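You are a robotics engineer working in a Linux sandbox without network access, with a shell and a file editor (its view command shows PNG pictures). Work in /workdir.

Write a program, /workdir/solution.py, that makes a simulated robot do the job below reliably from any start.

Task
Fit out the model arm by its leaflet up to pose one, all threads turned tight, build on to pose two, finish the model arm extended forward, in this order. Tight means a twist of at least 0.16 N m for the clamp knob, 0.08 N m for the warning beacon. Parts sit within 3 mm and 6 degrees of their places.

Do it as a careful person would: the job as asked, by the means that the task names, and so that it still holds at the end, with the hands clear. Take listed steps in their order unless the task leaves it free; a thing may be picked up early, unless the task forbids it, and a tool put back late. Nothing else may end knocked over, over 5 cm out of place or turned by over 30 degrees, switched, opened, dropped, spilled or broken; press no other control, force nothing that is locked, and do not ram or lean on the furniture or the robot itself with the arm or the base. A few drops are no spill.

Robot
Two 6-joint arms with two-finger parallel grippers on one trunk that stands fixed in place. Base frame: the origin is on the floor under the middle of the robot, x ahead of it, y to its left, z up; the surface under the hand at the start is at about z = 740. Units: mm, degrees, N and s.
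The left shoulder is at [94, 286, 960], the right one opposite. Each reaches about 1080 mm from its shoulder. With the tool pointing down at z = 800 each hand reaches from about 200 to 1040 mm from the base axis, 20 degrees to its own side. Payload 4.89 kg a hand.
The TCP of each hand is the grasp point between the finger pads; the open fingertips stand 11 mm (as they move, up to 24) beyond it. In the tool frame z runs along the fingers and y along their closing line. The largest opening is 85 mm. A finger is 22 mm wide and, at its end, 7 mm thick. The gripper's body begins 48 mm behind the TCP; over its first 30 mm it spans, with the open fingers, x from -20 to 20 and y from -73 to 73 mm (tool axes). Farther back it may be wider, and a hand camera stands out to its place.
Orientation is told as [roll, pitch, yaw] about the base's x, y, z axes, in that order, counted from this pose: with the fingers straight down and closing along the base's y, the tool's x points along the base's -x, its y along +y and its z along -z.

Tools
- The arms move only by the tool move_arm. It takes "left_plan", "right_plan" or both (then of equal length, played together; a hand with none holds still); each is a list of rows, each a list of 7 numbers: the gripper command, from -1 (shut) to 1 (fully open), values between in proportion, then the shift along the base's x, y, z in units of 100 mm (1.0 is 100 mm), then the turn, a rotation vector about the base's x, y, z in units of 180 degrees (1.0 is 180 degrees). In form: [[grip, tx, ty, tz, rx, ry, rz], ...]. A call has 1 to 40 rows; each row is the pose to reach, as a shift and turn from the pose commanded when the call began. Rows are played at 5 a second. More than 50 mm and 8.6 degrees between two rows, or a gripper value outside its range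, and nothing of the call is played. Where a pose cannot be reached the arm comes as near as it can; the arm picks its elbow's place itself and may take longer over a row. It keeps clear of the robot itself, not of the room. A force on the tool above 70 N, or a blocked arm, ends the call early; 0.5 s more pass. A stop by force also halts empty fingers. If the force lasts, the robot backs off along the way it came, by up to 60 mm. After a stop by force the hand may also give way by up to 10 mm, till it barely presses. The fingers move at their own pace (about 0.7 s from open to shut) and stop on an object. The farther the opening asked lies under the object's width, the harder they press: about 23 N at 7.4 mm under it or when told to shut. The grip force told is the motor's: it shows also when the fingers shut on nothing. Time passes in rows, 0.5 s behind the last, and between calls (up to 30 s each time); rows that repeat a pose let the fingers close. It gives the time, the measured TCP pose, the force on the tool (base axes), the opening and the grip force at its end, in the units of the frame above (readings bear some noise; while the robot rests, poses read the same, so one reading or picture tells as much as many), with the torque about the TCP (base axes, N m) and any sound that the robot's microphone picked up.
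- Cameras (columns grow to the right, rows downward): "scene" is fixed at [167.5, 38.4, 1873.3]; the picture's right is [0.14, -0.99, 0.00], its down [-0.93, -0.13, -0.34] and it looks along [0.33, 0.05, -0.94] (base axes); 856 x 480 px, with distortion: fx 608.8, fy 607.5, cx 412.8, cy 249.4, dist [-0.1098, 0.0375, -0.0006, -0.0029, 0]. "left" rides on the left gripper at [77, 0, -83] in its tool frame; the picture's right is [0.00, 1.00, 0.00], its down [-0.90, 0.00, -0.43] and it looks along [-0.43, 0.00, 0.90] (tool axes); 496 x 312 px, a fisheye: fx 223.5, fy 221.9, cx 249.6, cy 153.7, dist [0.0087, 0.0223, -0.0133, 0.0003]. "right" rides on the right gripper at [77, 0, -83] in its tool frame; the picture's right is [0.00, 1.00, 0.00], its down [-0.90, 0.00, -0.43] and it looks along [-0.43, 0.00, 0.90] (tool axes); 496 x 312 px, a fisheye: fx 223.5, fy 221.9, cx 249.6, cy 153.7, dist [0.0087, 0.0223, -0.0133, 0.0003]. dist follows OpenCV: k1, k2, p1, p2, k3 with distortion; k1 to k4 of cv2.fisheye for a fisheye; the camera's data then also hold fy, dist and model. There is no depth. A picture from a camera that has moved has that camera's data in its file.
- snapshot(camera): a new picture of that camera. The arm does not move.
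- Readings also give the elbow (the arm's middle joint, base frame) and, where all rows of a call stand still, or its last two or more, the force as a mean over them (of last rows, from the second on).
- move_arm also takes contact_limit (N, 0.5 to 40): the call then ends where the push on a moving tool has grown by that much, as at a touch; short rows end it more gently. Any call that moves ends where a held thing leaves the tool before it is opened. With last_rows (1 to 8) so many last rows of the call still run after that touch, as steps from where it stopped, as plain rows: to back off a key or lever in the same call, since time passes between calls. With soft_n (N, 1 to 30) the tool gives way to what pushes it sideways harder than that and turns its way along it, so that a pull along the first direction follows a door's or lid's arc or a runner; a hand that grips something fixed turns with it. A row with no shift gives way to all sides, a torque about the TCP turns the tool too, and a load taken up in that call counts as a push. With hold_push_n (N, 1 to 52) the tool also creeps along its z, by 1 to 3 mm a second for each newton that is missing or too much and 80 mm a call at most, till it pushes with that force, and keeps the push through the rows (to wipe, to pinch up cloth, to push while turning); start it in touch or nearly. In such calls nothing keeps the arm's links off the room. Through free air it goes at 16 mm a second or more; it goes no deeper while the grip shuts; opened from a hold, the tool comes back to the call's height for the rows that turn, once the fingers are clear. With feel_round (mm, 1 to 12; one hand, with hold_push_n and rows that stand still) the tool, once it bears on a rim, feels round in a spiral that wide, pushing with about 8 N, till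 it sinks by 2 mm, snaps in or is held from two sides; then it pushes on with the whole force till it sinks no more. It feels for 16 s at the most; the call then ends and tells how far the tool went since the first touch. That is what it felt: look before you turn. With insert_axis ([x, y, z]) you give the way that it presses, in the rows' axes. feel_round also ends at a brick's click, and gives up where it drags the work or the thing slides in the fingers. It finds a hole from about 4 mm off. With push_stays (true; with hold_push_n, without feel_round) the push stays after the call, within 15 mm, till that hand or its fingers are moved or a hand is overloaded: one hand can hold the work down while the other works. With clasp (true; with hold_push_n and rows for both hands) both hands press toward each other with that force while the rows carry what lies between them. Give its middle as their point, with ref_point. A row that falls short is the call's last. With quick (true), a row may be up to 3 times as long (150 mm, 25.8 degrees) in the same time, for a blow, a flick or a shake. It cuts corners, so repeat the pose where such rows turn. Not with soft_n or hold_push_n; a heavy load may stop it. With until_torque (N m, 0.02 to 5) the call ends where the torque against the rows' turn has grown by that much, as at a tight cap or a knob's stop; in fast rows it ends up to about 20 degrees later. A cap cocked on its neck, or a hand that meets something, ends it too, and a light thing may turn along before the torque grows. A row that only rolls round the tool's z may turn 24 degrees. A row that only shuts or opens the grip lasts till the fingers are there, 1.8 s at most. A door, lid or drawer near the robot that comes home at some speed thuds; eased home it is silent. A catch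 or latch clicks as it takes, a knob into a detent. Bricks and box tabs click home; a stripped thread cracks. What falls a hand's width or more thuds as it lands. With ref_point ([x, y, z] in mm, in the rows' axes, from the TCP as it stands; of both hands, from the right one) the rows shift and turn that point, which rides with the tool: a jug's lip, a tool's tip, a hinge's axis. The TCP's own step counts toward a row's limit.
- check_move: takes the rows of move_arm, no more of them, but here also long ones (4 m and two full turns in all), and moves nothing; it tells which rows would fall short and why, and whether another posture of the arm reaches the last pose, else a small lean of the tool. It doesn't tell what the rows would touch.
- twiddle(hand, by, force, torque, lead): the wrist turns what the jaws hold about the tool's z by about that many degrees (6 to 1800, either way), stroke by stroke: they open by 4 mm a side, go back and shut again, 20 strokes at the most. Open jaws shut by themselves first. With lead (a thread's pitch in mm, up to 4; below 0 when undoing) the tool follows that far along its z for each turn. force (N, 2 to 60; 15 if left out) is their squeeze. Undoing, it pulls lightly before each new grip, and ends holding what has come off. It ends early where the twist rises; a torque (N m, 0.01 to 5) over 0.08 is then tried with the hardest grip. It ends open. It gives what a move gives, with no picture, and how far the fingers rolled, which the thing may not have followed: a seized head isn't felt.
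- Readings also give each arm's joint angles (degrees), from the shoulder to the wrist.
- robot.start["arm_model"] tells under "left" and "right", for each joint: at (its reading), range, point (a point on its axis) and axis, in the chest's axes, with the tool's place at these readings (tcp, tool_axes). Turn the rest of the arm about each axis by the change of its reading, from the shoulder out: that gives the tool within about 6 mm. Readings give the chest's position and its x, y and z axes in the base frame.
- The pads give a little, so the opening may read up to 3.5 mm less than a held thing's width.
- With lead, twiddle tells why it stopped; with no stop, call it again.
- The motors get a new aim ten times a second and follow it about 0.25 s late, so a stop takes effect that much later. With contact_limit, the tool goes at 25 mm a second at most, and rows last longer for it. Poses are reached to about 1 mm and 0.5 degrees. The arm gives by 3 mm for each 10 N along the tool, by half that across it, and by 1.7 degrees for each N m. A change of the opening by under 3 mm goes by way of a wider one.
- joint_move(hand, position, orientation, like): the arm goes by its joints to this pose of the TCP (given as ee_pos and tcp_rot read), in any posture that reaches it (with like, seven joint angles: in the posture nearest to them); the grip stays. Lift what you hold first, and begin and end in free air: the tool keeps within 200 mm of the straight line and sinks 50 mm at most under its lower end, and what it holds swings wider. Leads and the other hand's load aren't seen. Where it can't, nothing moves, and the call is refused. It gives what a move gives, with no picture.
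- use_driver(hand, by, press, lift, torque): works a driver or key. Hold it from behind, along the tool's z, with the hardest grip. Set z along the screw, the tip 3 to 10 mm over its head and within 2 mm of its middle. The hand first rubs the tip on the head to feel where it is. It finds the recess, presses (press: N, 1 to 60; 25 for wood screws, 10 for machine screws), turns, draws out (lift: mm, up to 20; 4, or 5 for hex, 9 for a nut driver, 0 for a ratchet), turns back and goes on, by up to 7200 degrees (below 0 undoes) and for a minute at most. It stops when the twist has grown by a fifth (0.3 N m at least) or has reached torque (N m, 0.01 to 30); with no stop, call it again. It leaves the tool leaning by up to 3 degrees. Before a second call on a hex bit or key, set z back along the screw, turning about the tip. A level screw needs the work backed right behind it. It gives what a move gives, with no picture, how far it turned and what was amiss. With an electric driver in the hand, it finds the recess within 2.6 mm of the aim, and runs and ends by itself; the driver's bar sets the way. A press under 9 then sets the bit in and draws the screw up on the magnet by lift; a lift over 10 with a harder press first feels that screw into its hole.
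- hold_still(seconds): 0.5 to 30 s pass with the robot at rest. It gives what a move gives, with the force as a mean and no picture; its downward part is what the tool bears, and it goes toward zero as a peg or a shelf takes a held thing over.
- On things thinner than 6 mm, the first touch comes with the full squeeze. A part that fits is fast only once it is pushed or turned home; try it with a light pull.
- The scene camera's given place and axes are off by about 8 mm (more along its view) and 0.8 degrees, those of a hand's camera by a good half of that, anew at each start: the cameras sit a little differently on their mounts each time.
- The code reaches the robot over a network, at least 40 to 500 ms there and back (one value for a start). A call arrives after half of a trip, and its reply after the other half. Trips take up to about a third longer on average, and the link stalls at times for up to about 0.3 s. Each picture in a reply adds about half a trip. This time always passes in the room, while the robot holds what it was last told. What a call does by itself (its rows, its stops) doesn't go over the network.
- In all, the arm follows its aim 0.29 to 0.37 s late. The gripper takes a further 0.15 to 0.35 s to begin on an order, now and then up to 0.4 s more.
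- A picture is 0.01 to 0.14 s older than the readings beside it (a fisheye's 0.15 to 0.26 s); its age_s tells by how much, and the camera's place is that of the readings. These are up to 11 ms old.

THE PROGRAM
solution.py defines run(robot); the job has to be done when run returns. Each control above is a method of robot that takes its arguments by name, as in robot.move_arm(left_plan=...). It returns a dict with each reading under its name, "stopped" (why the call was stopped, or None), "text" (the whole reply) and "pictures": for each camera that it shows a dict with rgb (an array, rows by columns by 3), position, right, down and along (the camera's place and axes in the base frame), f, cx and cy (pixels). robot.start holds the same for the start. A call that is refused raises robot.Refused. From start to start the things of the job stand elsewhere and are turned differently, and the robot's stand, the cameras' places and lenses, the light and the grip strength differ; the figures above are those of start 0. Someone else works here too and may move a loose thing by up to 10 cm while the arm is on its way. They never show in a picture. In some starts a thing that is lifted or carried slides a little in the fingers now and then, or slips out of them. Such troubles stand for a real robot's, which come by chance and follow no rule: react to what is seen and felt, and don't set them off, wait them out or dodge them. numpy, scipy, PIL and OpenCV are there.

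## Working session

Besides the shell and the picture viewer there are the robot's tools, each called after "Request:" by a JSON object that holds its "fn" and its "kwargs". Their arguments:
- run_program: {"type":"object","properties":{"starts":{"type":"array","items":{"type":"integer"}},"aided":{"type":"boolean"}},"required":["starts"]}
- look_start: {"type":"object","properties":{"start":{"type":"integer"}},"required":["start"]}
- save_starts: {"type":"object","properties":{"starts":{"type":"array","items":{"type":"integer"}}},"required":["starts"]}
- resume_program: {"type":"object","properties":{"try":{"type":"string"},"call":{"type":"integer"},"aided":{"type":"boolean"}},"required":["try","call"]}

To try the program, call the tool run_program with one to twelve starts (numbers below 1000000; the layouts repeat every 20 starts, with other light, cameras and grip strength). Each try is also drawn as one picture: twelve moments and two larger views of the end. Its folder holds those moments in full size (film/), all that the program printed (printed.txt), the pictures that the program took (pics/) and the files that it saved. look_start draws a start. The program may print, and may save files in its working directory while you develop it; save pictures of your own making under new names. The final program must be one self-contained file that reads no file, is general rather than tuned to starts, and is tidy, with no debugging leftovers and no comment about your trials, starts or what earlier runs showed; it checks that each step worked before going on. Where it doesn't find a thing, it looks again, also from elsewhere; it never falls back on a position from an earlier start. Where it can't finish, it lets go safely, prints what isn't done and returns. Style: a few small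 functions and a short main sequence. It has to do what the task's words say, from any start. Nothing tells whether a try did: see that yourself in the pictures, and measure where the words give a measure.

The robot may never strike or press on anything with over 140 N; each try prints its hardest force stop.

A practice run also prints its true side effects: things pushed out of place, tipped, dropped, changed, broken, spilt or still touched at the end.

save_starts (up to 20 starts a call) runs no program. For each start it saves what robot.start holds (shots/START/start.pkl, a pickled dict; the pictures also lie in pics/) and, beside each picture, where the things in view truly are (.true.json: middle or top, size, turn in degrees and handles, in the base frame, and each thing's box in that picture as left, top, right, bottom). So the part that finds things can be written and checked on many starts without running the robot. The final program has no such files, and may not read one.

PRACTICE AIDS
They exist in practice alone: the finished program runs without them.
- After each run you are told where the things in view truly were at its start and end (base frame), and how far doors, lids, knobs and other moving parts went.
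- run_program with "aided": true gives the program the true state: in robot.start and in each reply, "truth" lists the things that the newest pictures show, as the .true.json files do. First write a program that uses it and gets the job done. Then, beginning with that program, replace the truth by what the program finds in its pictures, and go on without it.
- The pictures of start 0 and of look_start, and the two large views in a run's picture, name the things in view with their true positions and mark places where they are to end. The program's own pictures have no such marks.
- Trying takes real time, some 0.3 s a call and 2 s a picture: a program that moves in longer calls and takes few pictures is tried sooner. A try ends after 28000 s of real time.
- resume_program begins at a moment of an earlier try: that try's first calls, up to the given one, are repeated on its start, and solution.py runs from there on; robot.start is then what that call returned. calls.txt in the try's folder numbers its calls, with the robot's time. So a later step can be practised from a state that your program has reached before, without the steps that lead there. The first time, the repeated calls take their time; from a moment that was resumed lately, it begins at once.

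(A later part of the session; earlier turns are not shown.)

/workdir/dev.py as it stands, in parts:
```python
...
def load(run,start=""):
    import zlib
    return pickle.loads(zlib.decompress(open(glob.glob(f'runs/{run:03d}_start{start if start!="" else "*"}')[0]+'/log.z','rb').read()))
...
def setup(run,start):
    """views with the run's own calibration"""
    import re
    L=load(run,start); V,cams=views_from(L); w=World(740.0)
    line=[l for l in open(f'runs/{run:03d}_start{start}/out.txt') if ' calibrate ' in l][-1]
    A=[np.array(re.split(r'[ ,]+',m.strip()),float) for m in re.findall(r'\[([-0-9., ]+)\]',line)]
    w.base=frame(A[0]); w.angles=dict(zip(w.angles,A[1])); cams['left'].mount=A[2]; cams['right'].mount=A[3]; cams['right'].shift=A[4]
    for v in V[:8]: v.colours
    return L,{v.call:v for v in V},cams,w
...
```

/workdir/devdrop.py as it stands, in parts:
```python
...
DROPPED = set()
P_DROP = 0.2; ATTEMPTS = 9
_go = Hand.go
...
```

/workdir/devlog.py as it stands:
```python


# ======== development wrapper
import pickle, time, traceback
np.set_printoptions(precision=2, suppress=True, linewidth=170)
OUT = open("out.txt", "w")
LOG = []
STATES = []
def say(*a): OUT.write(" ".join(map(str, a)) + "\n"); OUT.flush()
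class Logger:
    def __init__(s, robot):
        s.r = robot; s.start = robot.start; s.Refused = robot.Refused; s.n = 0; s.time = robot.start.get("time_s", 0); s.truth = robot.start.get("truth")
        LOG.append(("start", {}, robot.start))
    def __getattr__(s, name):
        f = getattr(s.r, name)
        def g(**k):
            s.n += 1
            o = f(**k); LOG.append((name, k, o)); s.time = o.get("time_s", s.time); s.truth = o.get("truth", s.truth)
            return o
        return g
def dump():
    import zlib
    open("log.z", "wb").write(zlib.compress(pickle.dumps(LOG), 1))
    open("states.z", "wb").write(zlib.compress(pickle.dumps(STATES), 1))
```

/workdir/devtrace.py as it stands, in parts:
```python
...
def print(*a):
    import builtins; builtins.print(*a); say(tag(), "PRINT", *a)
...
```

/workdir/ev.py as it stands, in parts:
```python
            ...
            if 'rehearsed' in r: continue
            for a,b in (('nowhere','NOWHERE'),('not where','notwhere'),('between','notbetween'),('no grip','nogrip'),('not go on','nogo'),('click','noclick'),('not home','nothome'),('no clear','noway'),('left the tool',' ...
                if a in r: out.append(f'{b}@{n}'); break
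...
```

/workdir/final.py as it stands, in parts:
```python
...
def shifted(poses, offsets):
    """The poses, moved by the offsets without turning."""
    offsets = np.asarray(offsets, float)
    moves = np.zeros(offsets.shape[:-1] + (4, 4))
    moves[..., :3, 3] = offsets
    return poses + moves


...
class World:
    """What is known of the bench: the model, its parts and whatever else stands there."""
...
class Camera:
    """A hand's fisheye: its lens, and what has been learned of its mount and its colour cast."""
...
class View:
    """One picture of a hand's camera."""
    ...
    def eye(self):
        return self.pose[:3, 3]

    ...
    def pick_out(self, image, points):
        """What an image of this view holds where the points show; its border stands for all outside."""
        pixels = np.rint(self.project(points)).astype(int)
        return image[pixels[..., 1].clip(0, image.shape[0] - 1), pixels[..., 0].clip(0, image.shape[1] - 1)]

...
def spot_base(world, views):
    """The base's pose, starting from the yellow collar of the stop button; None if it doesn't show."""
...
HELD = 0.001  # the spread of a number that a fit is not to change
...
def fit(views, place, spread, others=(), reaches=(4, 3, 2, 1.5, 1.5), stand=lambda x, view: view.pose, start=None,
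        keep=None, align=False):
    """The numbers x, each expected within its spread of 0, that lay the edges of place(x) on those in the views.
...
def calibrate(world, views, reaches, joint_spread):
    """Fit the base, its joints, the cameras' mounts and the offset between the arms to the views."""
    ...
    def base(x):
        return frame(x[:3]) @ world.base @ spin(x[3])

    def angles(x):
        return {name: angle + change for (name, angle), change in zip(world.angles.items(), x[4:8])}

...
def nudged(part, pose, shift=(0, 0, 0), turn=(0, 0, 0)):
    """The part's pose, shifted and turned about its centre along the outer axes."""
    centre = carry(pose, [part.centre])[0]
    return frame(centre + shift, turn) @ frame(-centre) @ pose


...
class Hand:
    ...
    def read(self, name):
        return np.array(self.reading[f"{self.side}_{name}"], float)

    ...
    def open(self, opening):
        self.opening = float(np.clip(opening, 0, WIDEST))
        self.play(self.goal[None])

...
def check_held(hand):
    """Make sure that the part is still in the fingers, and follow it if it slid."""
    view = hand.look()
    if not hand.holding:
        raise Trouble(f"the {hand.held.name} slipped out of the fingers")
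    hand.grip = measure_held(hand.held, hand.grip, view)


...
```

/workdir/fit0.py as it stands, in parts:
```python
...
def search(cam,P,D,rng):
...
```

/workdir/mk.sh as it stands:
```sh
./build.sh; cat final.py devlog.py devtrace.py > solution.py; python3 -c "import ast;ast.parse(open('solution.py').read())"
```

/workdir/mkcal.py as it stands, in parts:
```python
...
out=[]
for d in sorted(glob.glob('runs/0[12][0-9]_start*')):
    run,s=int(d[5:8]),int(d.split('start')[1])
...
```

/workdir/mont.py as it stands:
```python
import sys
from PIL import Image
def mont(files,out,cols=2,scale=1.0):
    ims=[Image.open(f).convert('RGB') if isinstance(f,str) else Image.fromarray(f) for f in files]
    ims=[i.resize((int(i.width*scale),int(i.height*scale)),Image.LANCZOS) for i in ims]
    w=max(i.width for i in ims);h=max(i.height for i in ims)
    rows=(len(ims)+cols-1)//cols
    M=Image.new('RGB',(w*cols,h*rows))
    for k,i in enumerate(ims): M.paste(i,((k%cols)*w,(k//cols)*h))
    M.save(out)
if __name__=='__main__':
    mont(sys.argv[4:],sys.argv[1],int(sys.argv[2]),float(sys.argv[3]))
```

View /workdir/v/a.png

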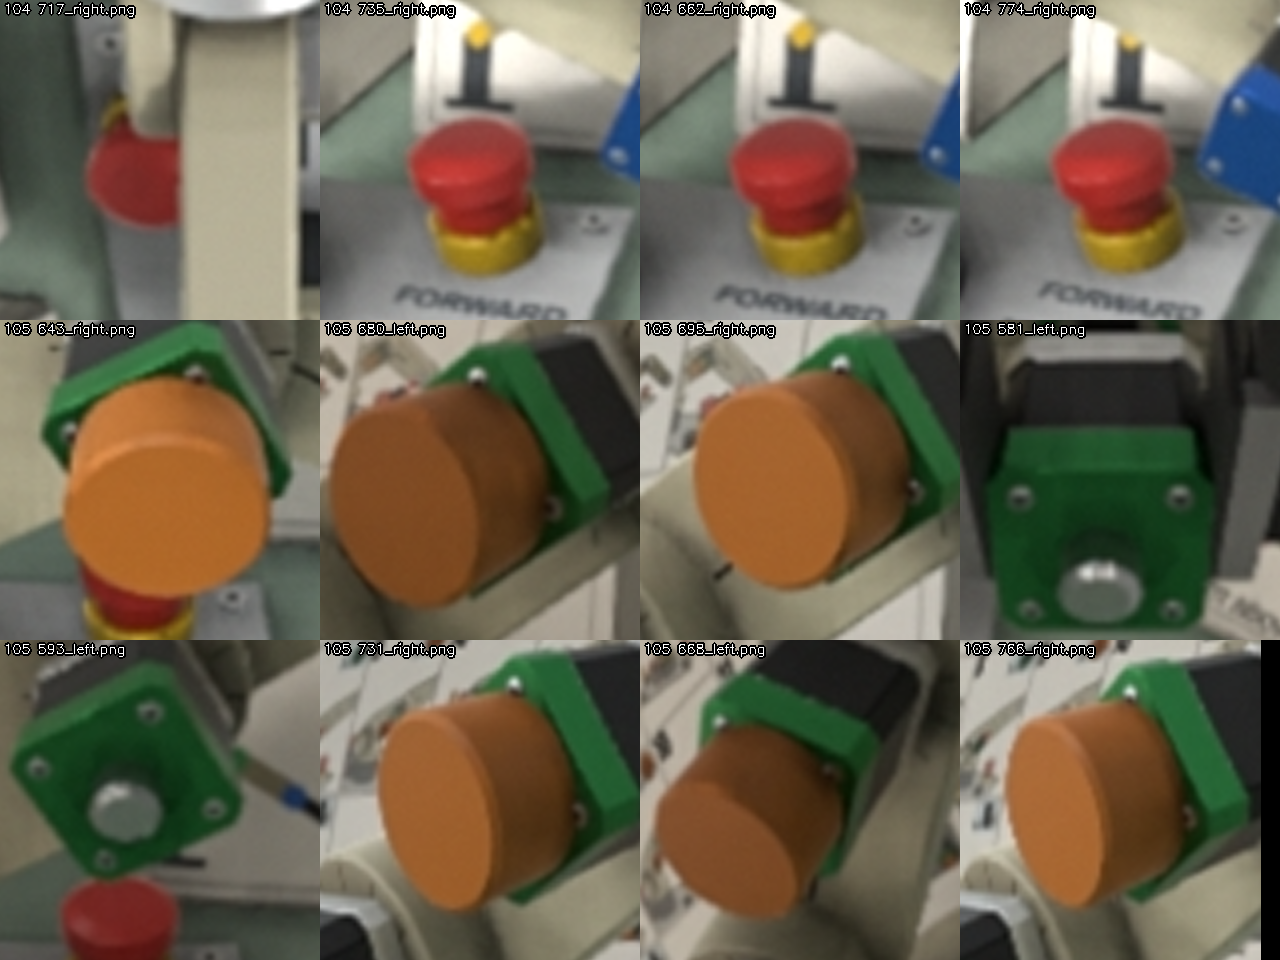

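```bash
cd /workdir; cat > t18.py <<'EOF'
from dev import *
from PIL import Image
def pics(run,s):
    cams={}; V={}
    for f in sorted(glob.glob(f'runs/0{run}_start{s}/pics/*_[lr]*.png')):
        j=json.load(open(f[:-4]+'.json')); j['rgb']=np.array(Image.open(f).convert('RGB')); n,side=f.split('/')[-1][:-4].split('_')
        if int(n)==0: continue
        v=View(j,cams.setdefault(side,Camera(j)),85); v.side=side; V[int(n)]=v
    return dict(sorted(V.items()))
def survey(V):
    W=list(V.values())[:16]; w=World(740.0); w.base=spot_base(w,W[:8])
    calibrate(w,W[:8],(6,4,3,2),HELD); print(calibrate(w,W,(4,3,2,1.5,1.5),1),w.base[:3,3]); return w
if __name__=='__main__':
    V=pics(27,105); w=survey(V); w.angles.update(waist=0,shoulder=62,elbow=60,wrist=-32); p=w.parts['orange encoder']; w.parts['green motor'].fitted=True
    for ns in ([643],[680],[695],[731],[766],[668],[680,695,731,766,668]):
        W=[V[n] for n in ns]
        for v in W: v.gap=45
        seat=w.seat(p); x,sh=fit(W,lambda x:[(nudged(p,seat,x[:3],(0,x[3],x[4])),p.solids[:1])],(3,3,3,20,20),reaches=(5,4,3,2,1.5,1.5))
        print(ns,x,round(sh,2))
EOF
python3 t18.py
```

```text
0.8591051159730219 [668.51  79.81 740.31]
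[643] [-1.93  2.24  0.63 -4.9  -0.69] 0.94
[680] [-2.83 -1.42  1.92  4.38 -6.33] 0.73
[695] [-0.49  0.76  0.4  -1.06 -5.11] 0.87
[731] [-0.66  0.61  0.3   2.59 -3.43] 0.87
[766] [-0.94  0.01  0.32  3.22 -3.8 ] 0.82
[668] [-1.45 -0.57  0.12 13.39 13.34] 0.56
[680, 695, 731, 766, 668] [-0.57  0.7   0.31  0.93 -4.93] 0.74
```

```bash
cd /workdir; cat > t19.py <<'EOF'
from t18 import *
for s,sh in ((105,62.1),(109,60.1),(106,60.7),(100,61.4),(103,60.2)):
    V=pics(27,s); w=survey(V); w.angles.update(waist=0,shoulder=sh,elbow=60,wrist=-32); p=w.parts['orange encoder']; w.parts['green motor'].fitted=True
    seat=w.seat(p); ns=list(V)[-26:]
    W=[V[n] for n in ns if V[n].pick_out(V[n].free,seat[:3,3]) and np.linalg.norm(V[n].eye-seat[:3,3])<230 and V[n].eye[0]<seat[0,3]-40]
    # one tilt for all views, a free shift for each
    def stand(x,v): k=[id(u.rgb) for u in W].index(id(v.rgb)); return shifted(W[k].pose,x[2+3*k:5+3*k])
    for v in W: v.gap=45
    x,share=fit(W,lambda x:[(nudged(p,seat,(0,0,0),(0,x[0],x[1])),p.solids[:1])],[20,20]+[1.5]*3*len(W),reaches=(5,4,3,2,1.5,1.5),stand=stand)
    print(s,len(W),x[:2],round(share,2))
EOF
python3 t19.py
```

```text
0.8591051159730219 [668.51  79.81 740.31]
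105 11 [0.6  0.01] 0.84
0.8698698698698699 [671.    79.2  740.31]
109 12 [ 1.84 -2.12] 0.91
0.846595503800744 [718.68  30.47 740.4 ]
106 12 [0.57 0.08] 0.91
0.8692003948667325 [668.9  129.02 740.75]
100 5 [ 0.2  -0.06] 0.89
0.8681029520598635 [670.12  80.87 740.42]
103 12 [0.28 0.13] 0.91
```

```bash
cd /workdir; cp final.py final_027.py; cp -r src src_027
cat > t20.py <<'EOF'
from dev import *
import re,os
for d in sorted(glob.glob('runs/0[12][0-9]_start*')):
    if not os.path.exists(d+'/out.txt') or int(d[5:8])<17: continue
    L=open(d+'/out.txt').read().splitlines(); last=-99
    for i,l in enumerate(L):
        if ('left the tool' in l or 'slipped out' in l) and l.split()[0].isdigit():
            n=int(l.split()[0])
            tk=[x for x in L[:i] if ' take ==' in x][-1]
            if n-last>8 and not any('DROP' in x and abs(int(x.split()[0])-n)<5 for x in L[max(0,i-3):i+3] if x.split() and x.split()[0].isdigit()):
                m=re.search(r'rel (\[.*?\])',l)
                print(d[5:],n,'calls after take',n-int(tk.split()[0]),'dt',int(l.split()[1])-int(tk.split()[1]),' '.join(tk.split()[4:6]),[x for x in L[i:i+12] if 'REST' in x][:1] and re.sub(r'.*own','',[x for x in L[i:i+12] if 'REST' in x][0]))
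            last=n
EOF
python3 t20.py
```

```text
017_start0 262 calls after take 16 dt 25 warning beacon []
017_start0 271 calls after take 25 dt 55 warning beacon []
017_start5 207 calls after take 48 dt 101 front clamp []
017_start5 431 calls after take 1 dt 2 red motor []
018_start0 83 calls after take 18 dt 29 rear clamp []
018_start0 94 calls after take 29 dt 67 rear clamp []
018_start0 148 calls after take 22 dt 49 front clamp []
018_start0 275 calls after take 26 dt 65 warning beacon []
018_start11 82 calls after take 17 dt 26 rear clamp []
018_start5 153 calls after take 34 dt 103 front clamp []
018_start7 494 calls after take 2 dt 3 blue motor []
018_start7 588 calls after take 5 dt 9 force sensor []
019_start15 227 calls after take 33 dt 92 front clamp []
019_start16 265 calls after take 19 dt 30 front clamp []
019_start16 282 calls after take 36 dt 87 front clamp []
019_start19 437 calls after take 28 dt 68 warning beacon []
019_start5 152 calls after take 36 dt 93 rear clamp []
019_start5 758 calls after take 2 dt 2 warning beacon  0 true 0 [664.0, 340.0, 760.0] -172.0
019_start7 281 calls after take 2 dt 2 front clamp  0 true 0 [482.0, -74.0, 750.0] 88.0
019_start7 471 calls after take 2 dt 7 red motor  180 true 90 [192.0, -47.0, 63.0] -83.0
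019_start9 90 calls after take 25 dt 61 rear clamp []
020_start22 137 calls after take 21 dt 35 rear clamp  0 true 0 [732.0, 160.0, 750.0] 65.0
020_start22 694 calls after take 28 dt 65 warning beacon []
020_start24 1023 calls after take 2 dt 4 model hand  90 true 90 [560.0, -60.0, 750.0] -116.0
020_start24 1093 calls after take 2 dt 2 force sensor  0 true 0 [636.0, -283.0, 752.0] 146.0
020_start26 376 calls after take 28 dt 73 warning beacon []
020_start26 793 calls after take 1 dt 2 model hand  0 true 0 [491.0, 59.0, 763.0] 115.0
020_start26 842 calls after take 2 dt 5 model hand  90 true 90 [442.0, -106.0, 753.0] -11.0
020_start35 148 calls after take 28 dt 66 front clamp []
020_start35 405 calls after take 28 dt 68 warning beacon []
020_start36 329 calls after take 30 dt 75 warning beacon []
020_start39 712 calls after take 2 dt 3 orange encoder  90 true 90 [484.0, 34.0, 754.0] -138.0
025_start25 94 calls after take 29 dt 79 rear clamp []
025_start25 476 calls after take 29 dt 78 warning beacon []
025_start25 699 calls after take 2 dt 3 blue motor  90 true 90 [514.0, 122.0, 750.0] -125.0
025_start27 616 calls after take 2 dt 4 force sensor  0 true 0 [625.0, -237.0, 752.0] 144.0
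025_start28 459 calls after take 2 dt 4 force sensor []
025_start28 673 calls after take 2 dt 2 blue motor  90 true 90 [571.0, -77.0, 750.0] -98.0
025_start32 353 calls after take 28 dt 69 warning beacon []
025_start32 809 calls after take 5 dt 9 model hand []
025_start33 354 calls after take 30 dt 84 warning beacon []
025_start34 84 calls after take 19 dt 27 rear clamp []
025_start34 486 calls after take 29 dt 70 warning beacon []
025_start40 570 calls after take 29 dt 71 warning beacon []
026_start46 376 calls after take 28 dt 69 warning beacon []
026_start48 329 calls after take 29 dt 70 warning beacon []
026_start50 618 calls after take 2 dt 2 blue motor  90 true 90 [401.0, 95.0, 750.0] 122.0
026_start51 330 calls after take 29 dt 74 warning beacon []
026_start51 1141 calls after take 3 dt 8 model hand  90 true 90 [601.0, -256.0, 753.0] 38.0
026_start53 276 calls after take 2 dt 4 red motor  180 true 180 [371.0, 84.0, 758.0] 0.0
026_start53 844 calls after take 3 dt 9 force sensor  90 true 90 [600.0, -359.0, 758.0] -32.0
```

```bash
cd /workdir; sed -i 's/P_DROP = 0.2;/P_DROP = 0.3;/; s/ATTEMPTS = 9/ATTEMPTS = 12/; s/+ "c")/+ "d")/' devdrop.py; sh mk.sh; cat devdrop.py >> solution.py; python3 -c "import solution"
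```

```text
(no output)
```

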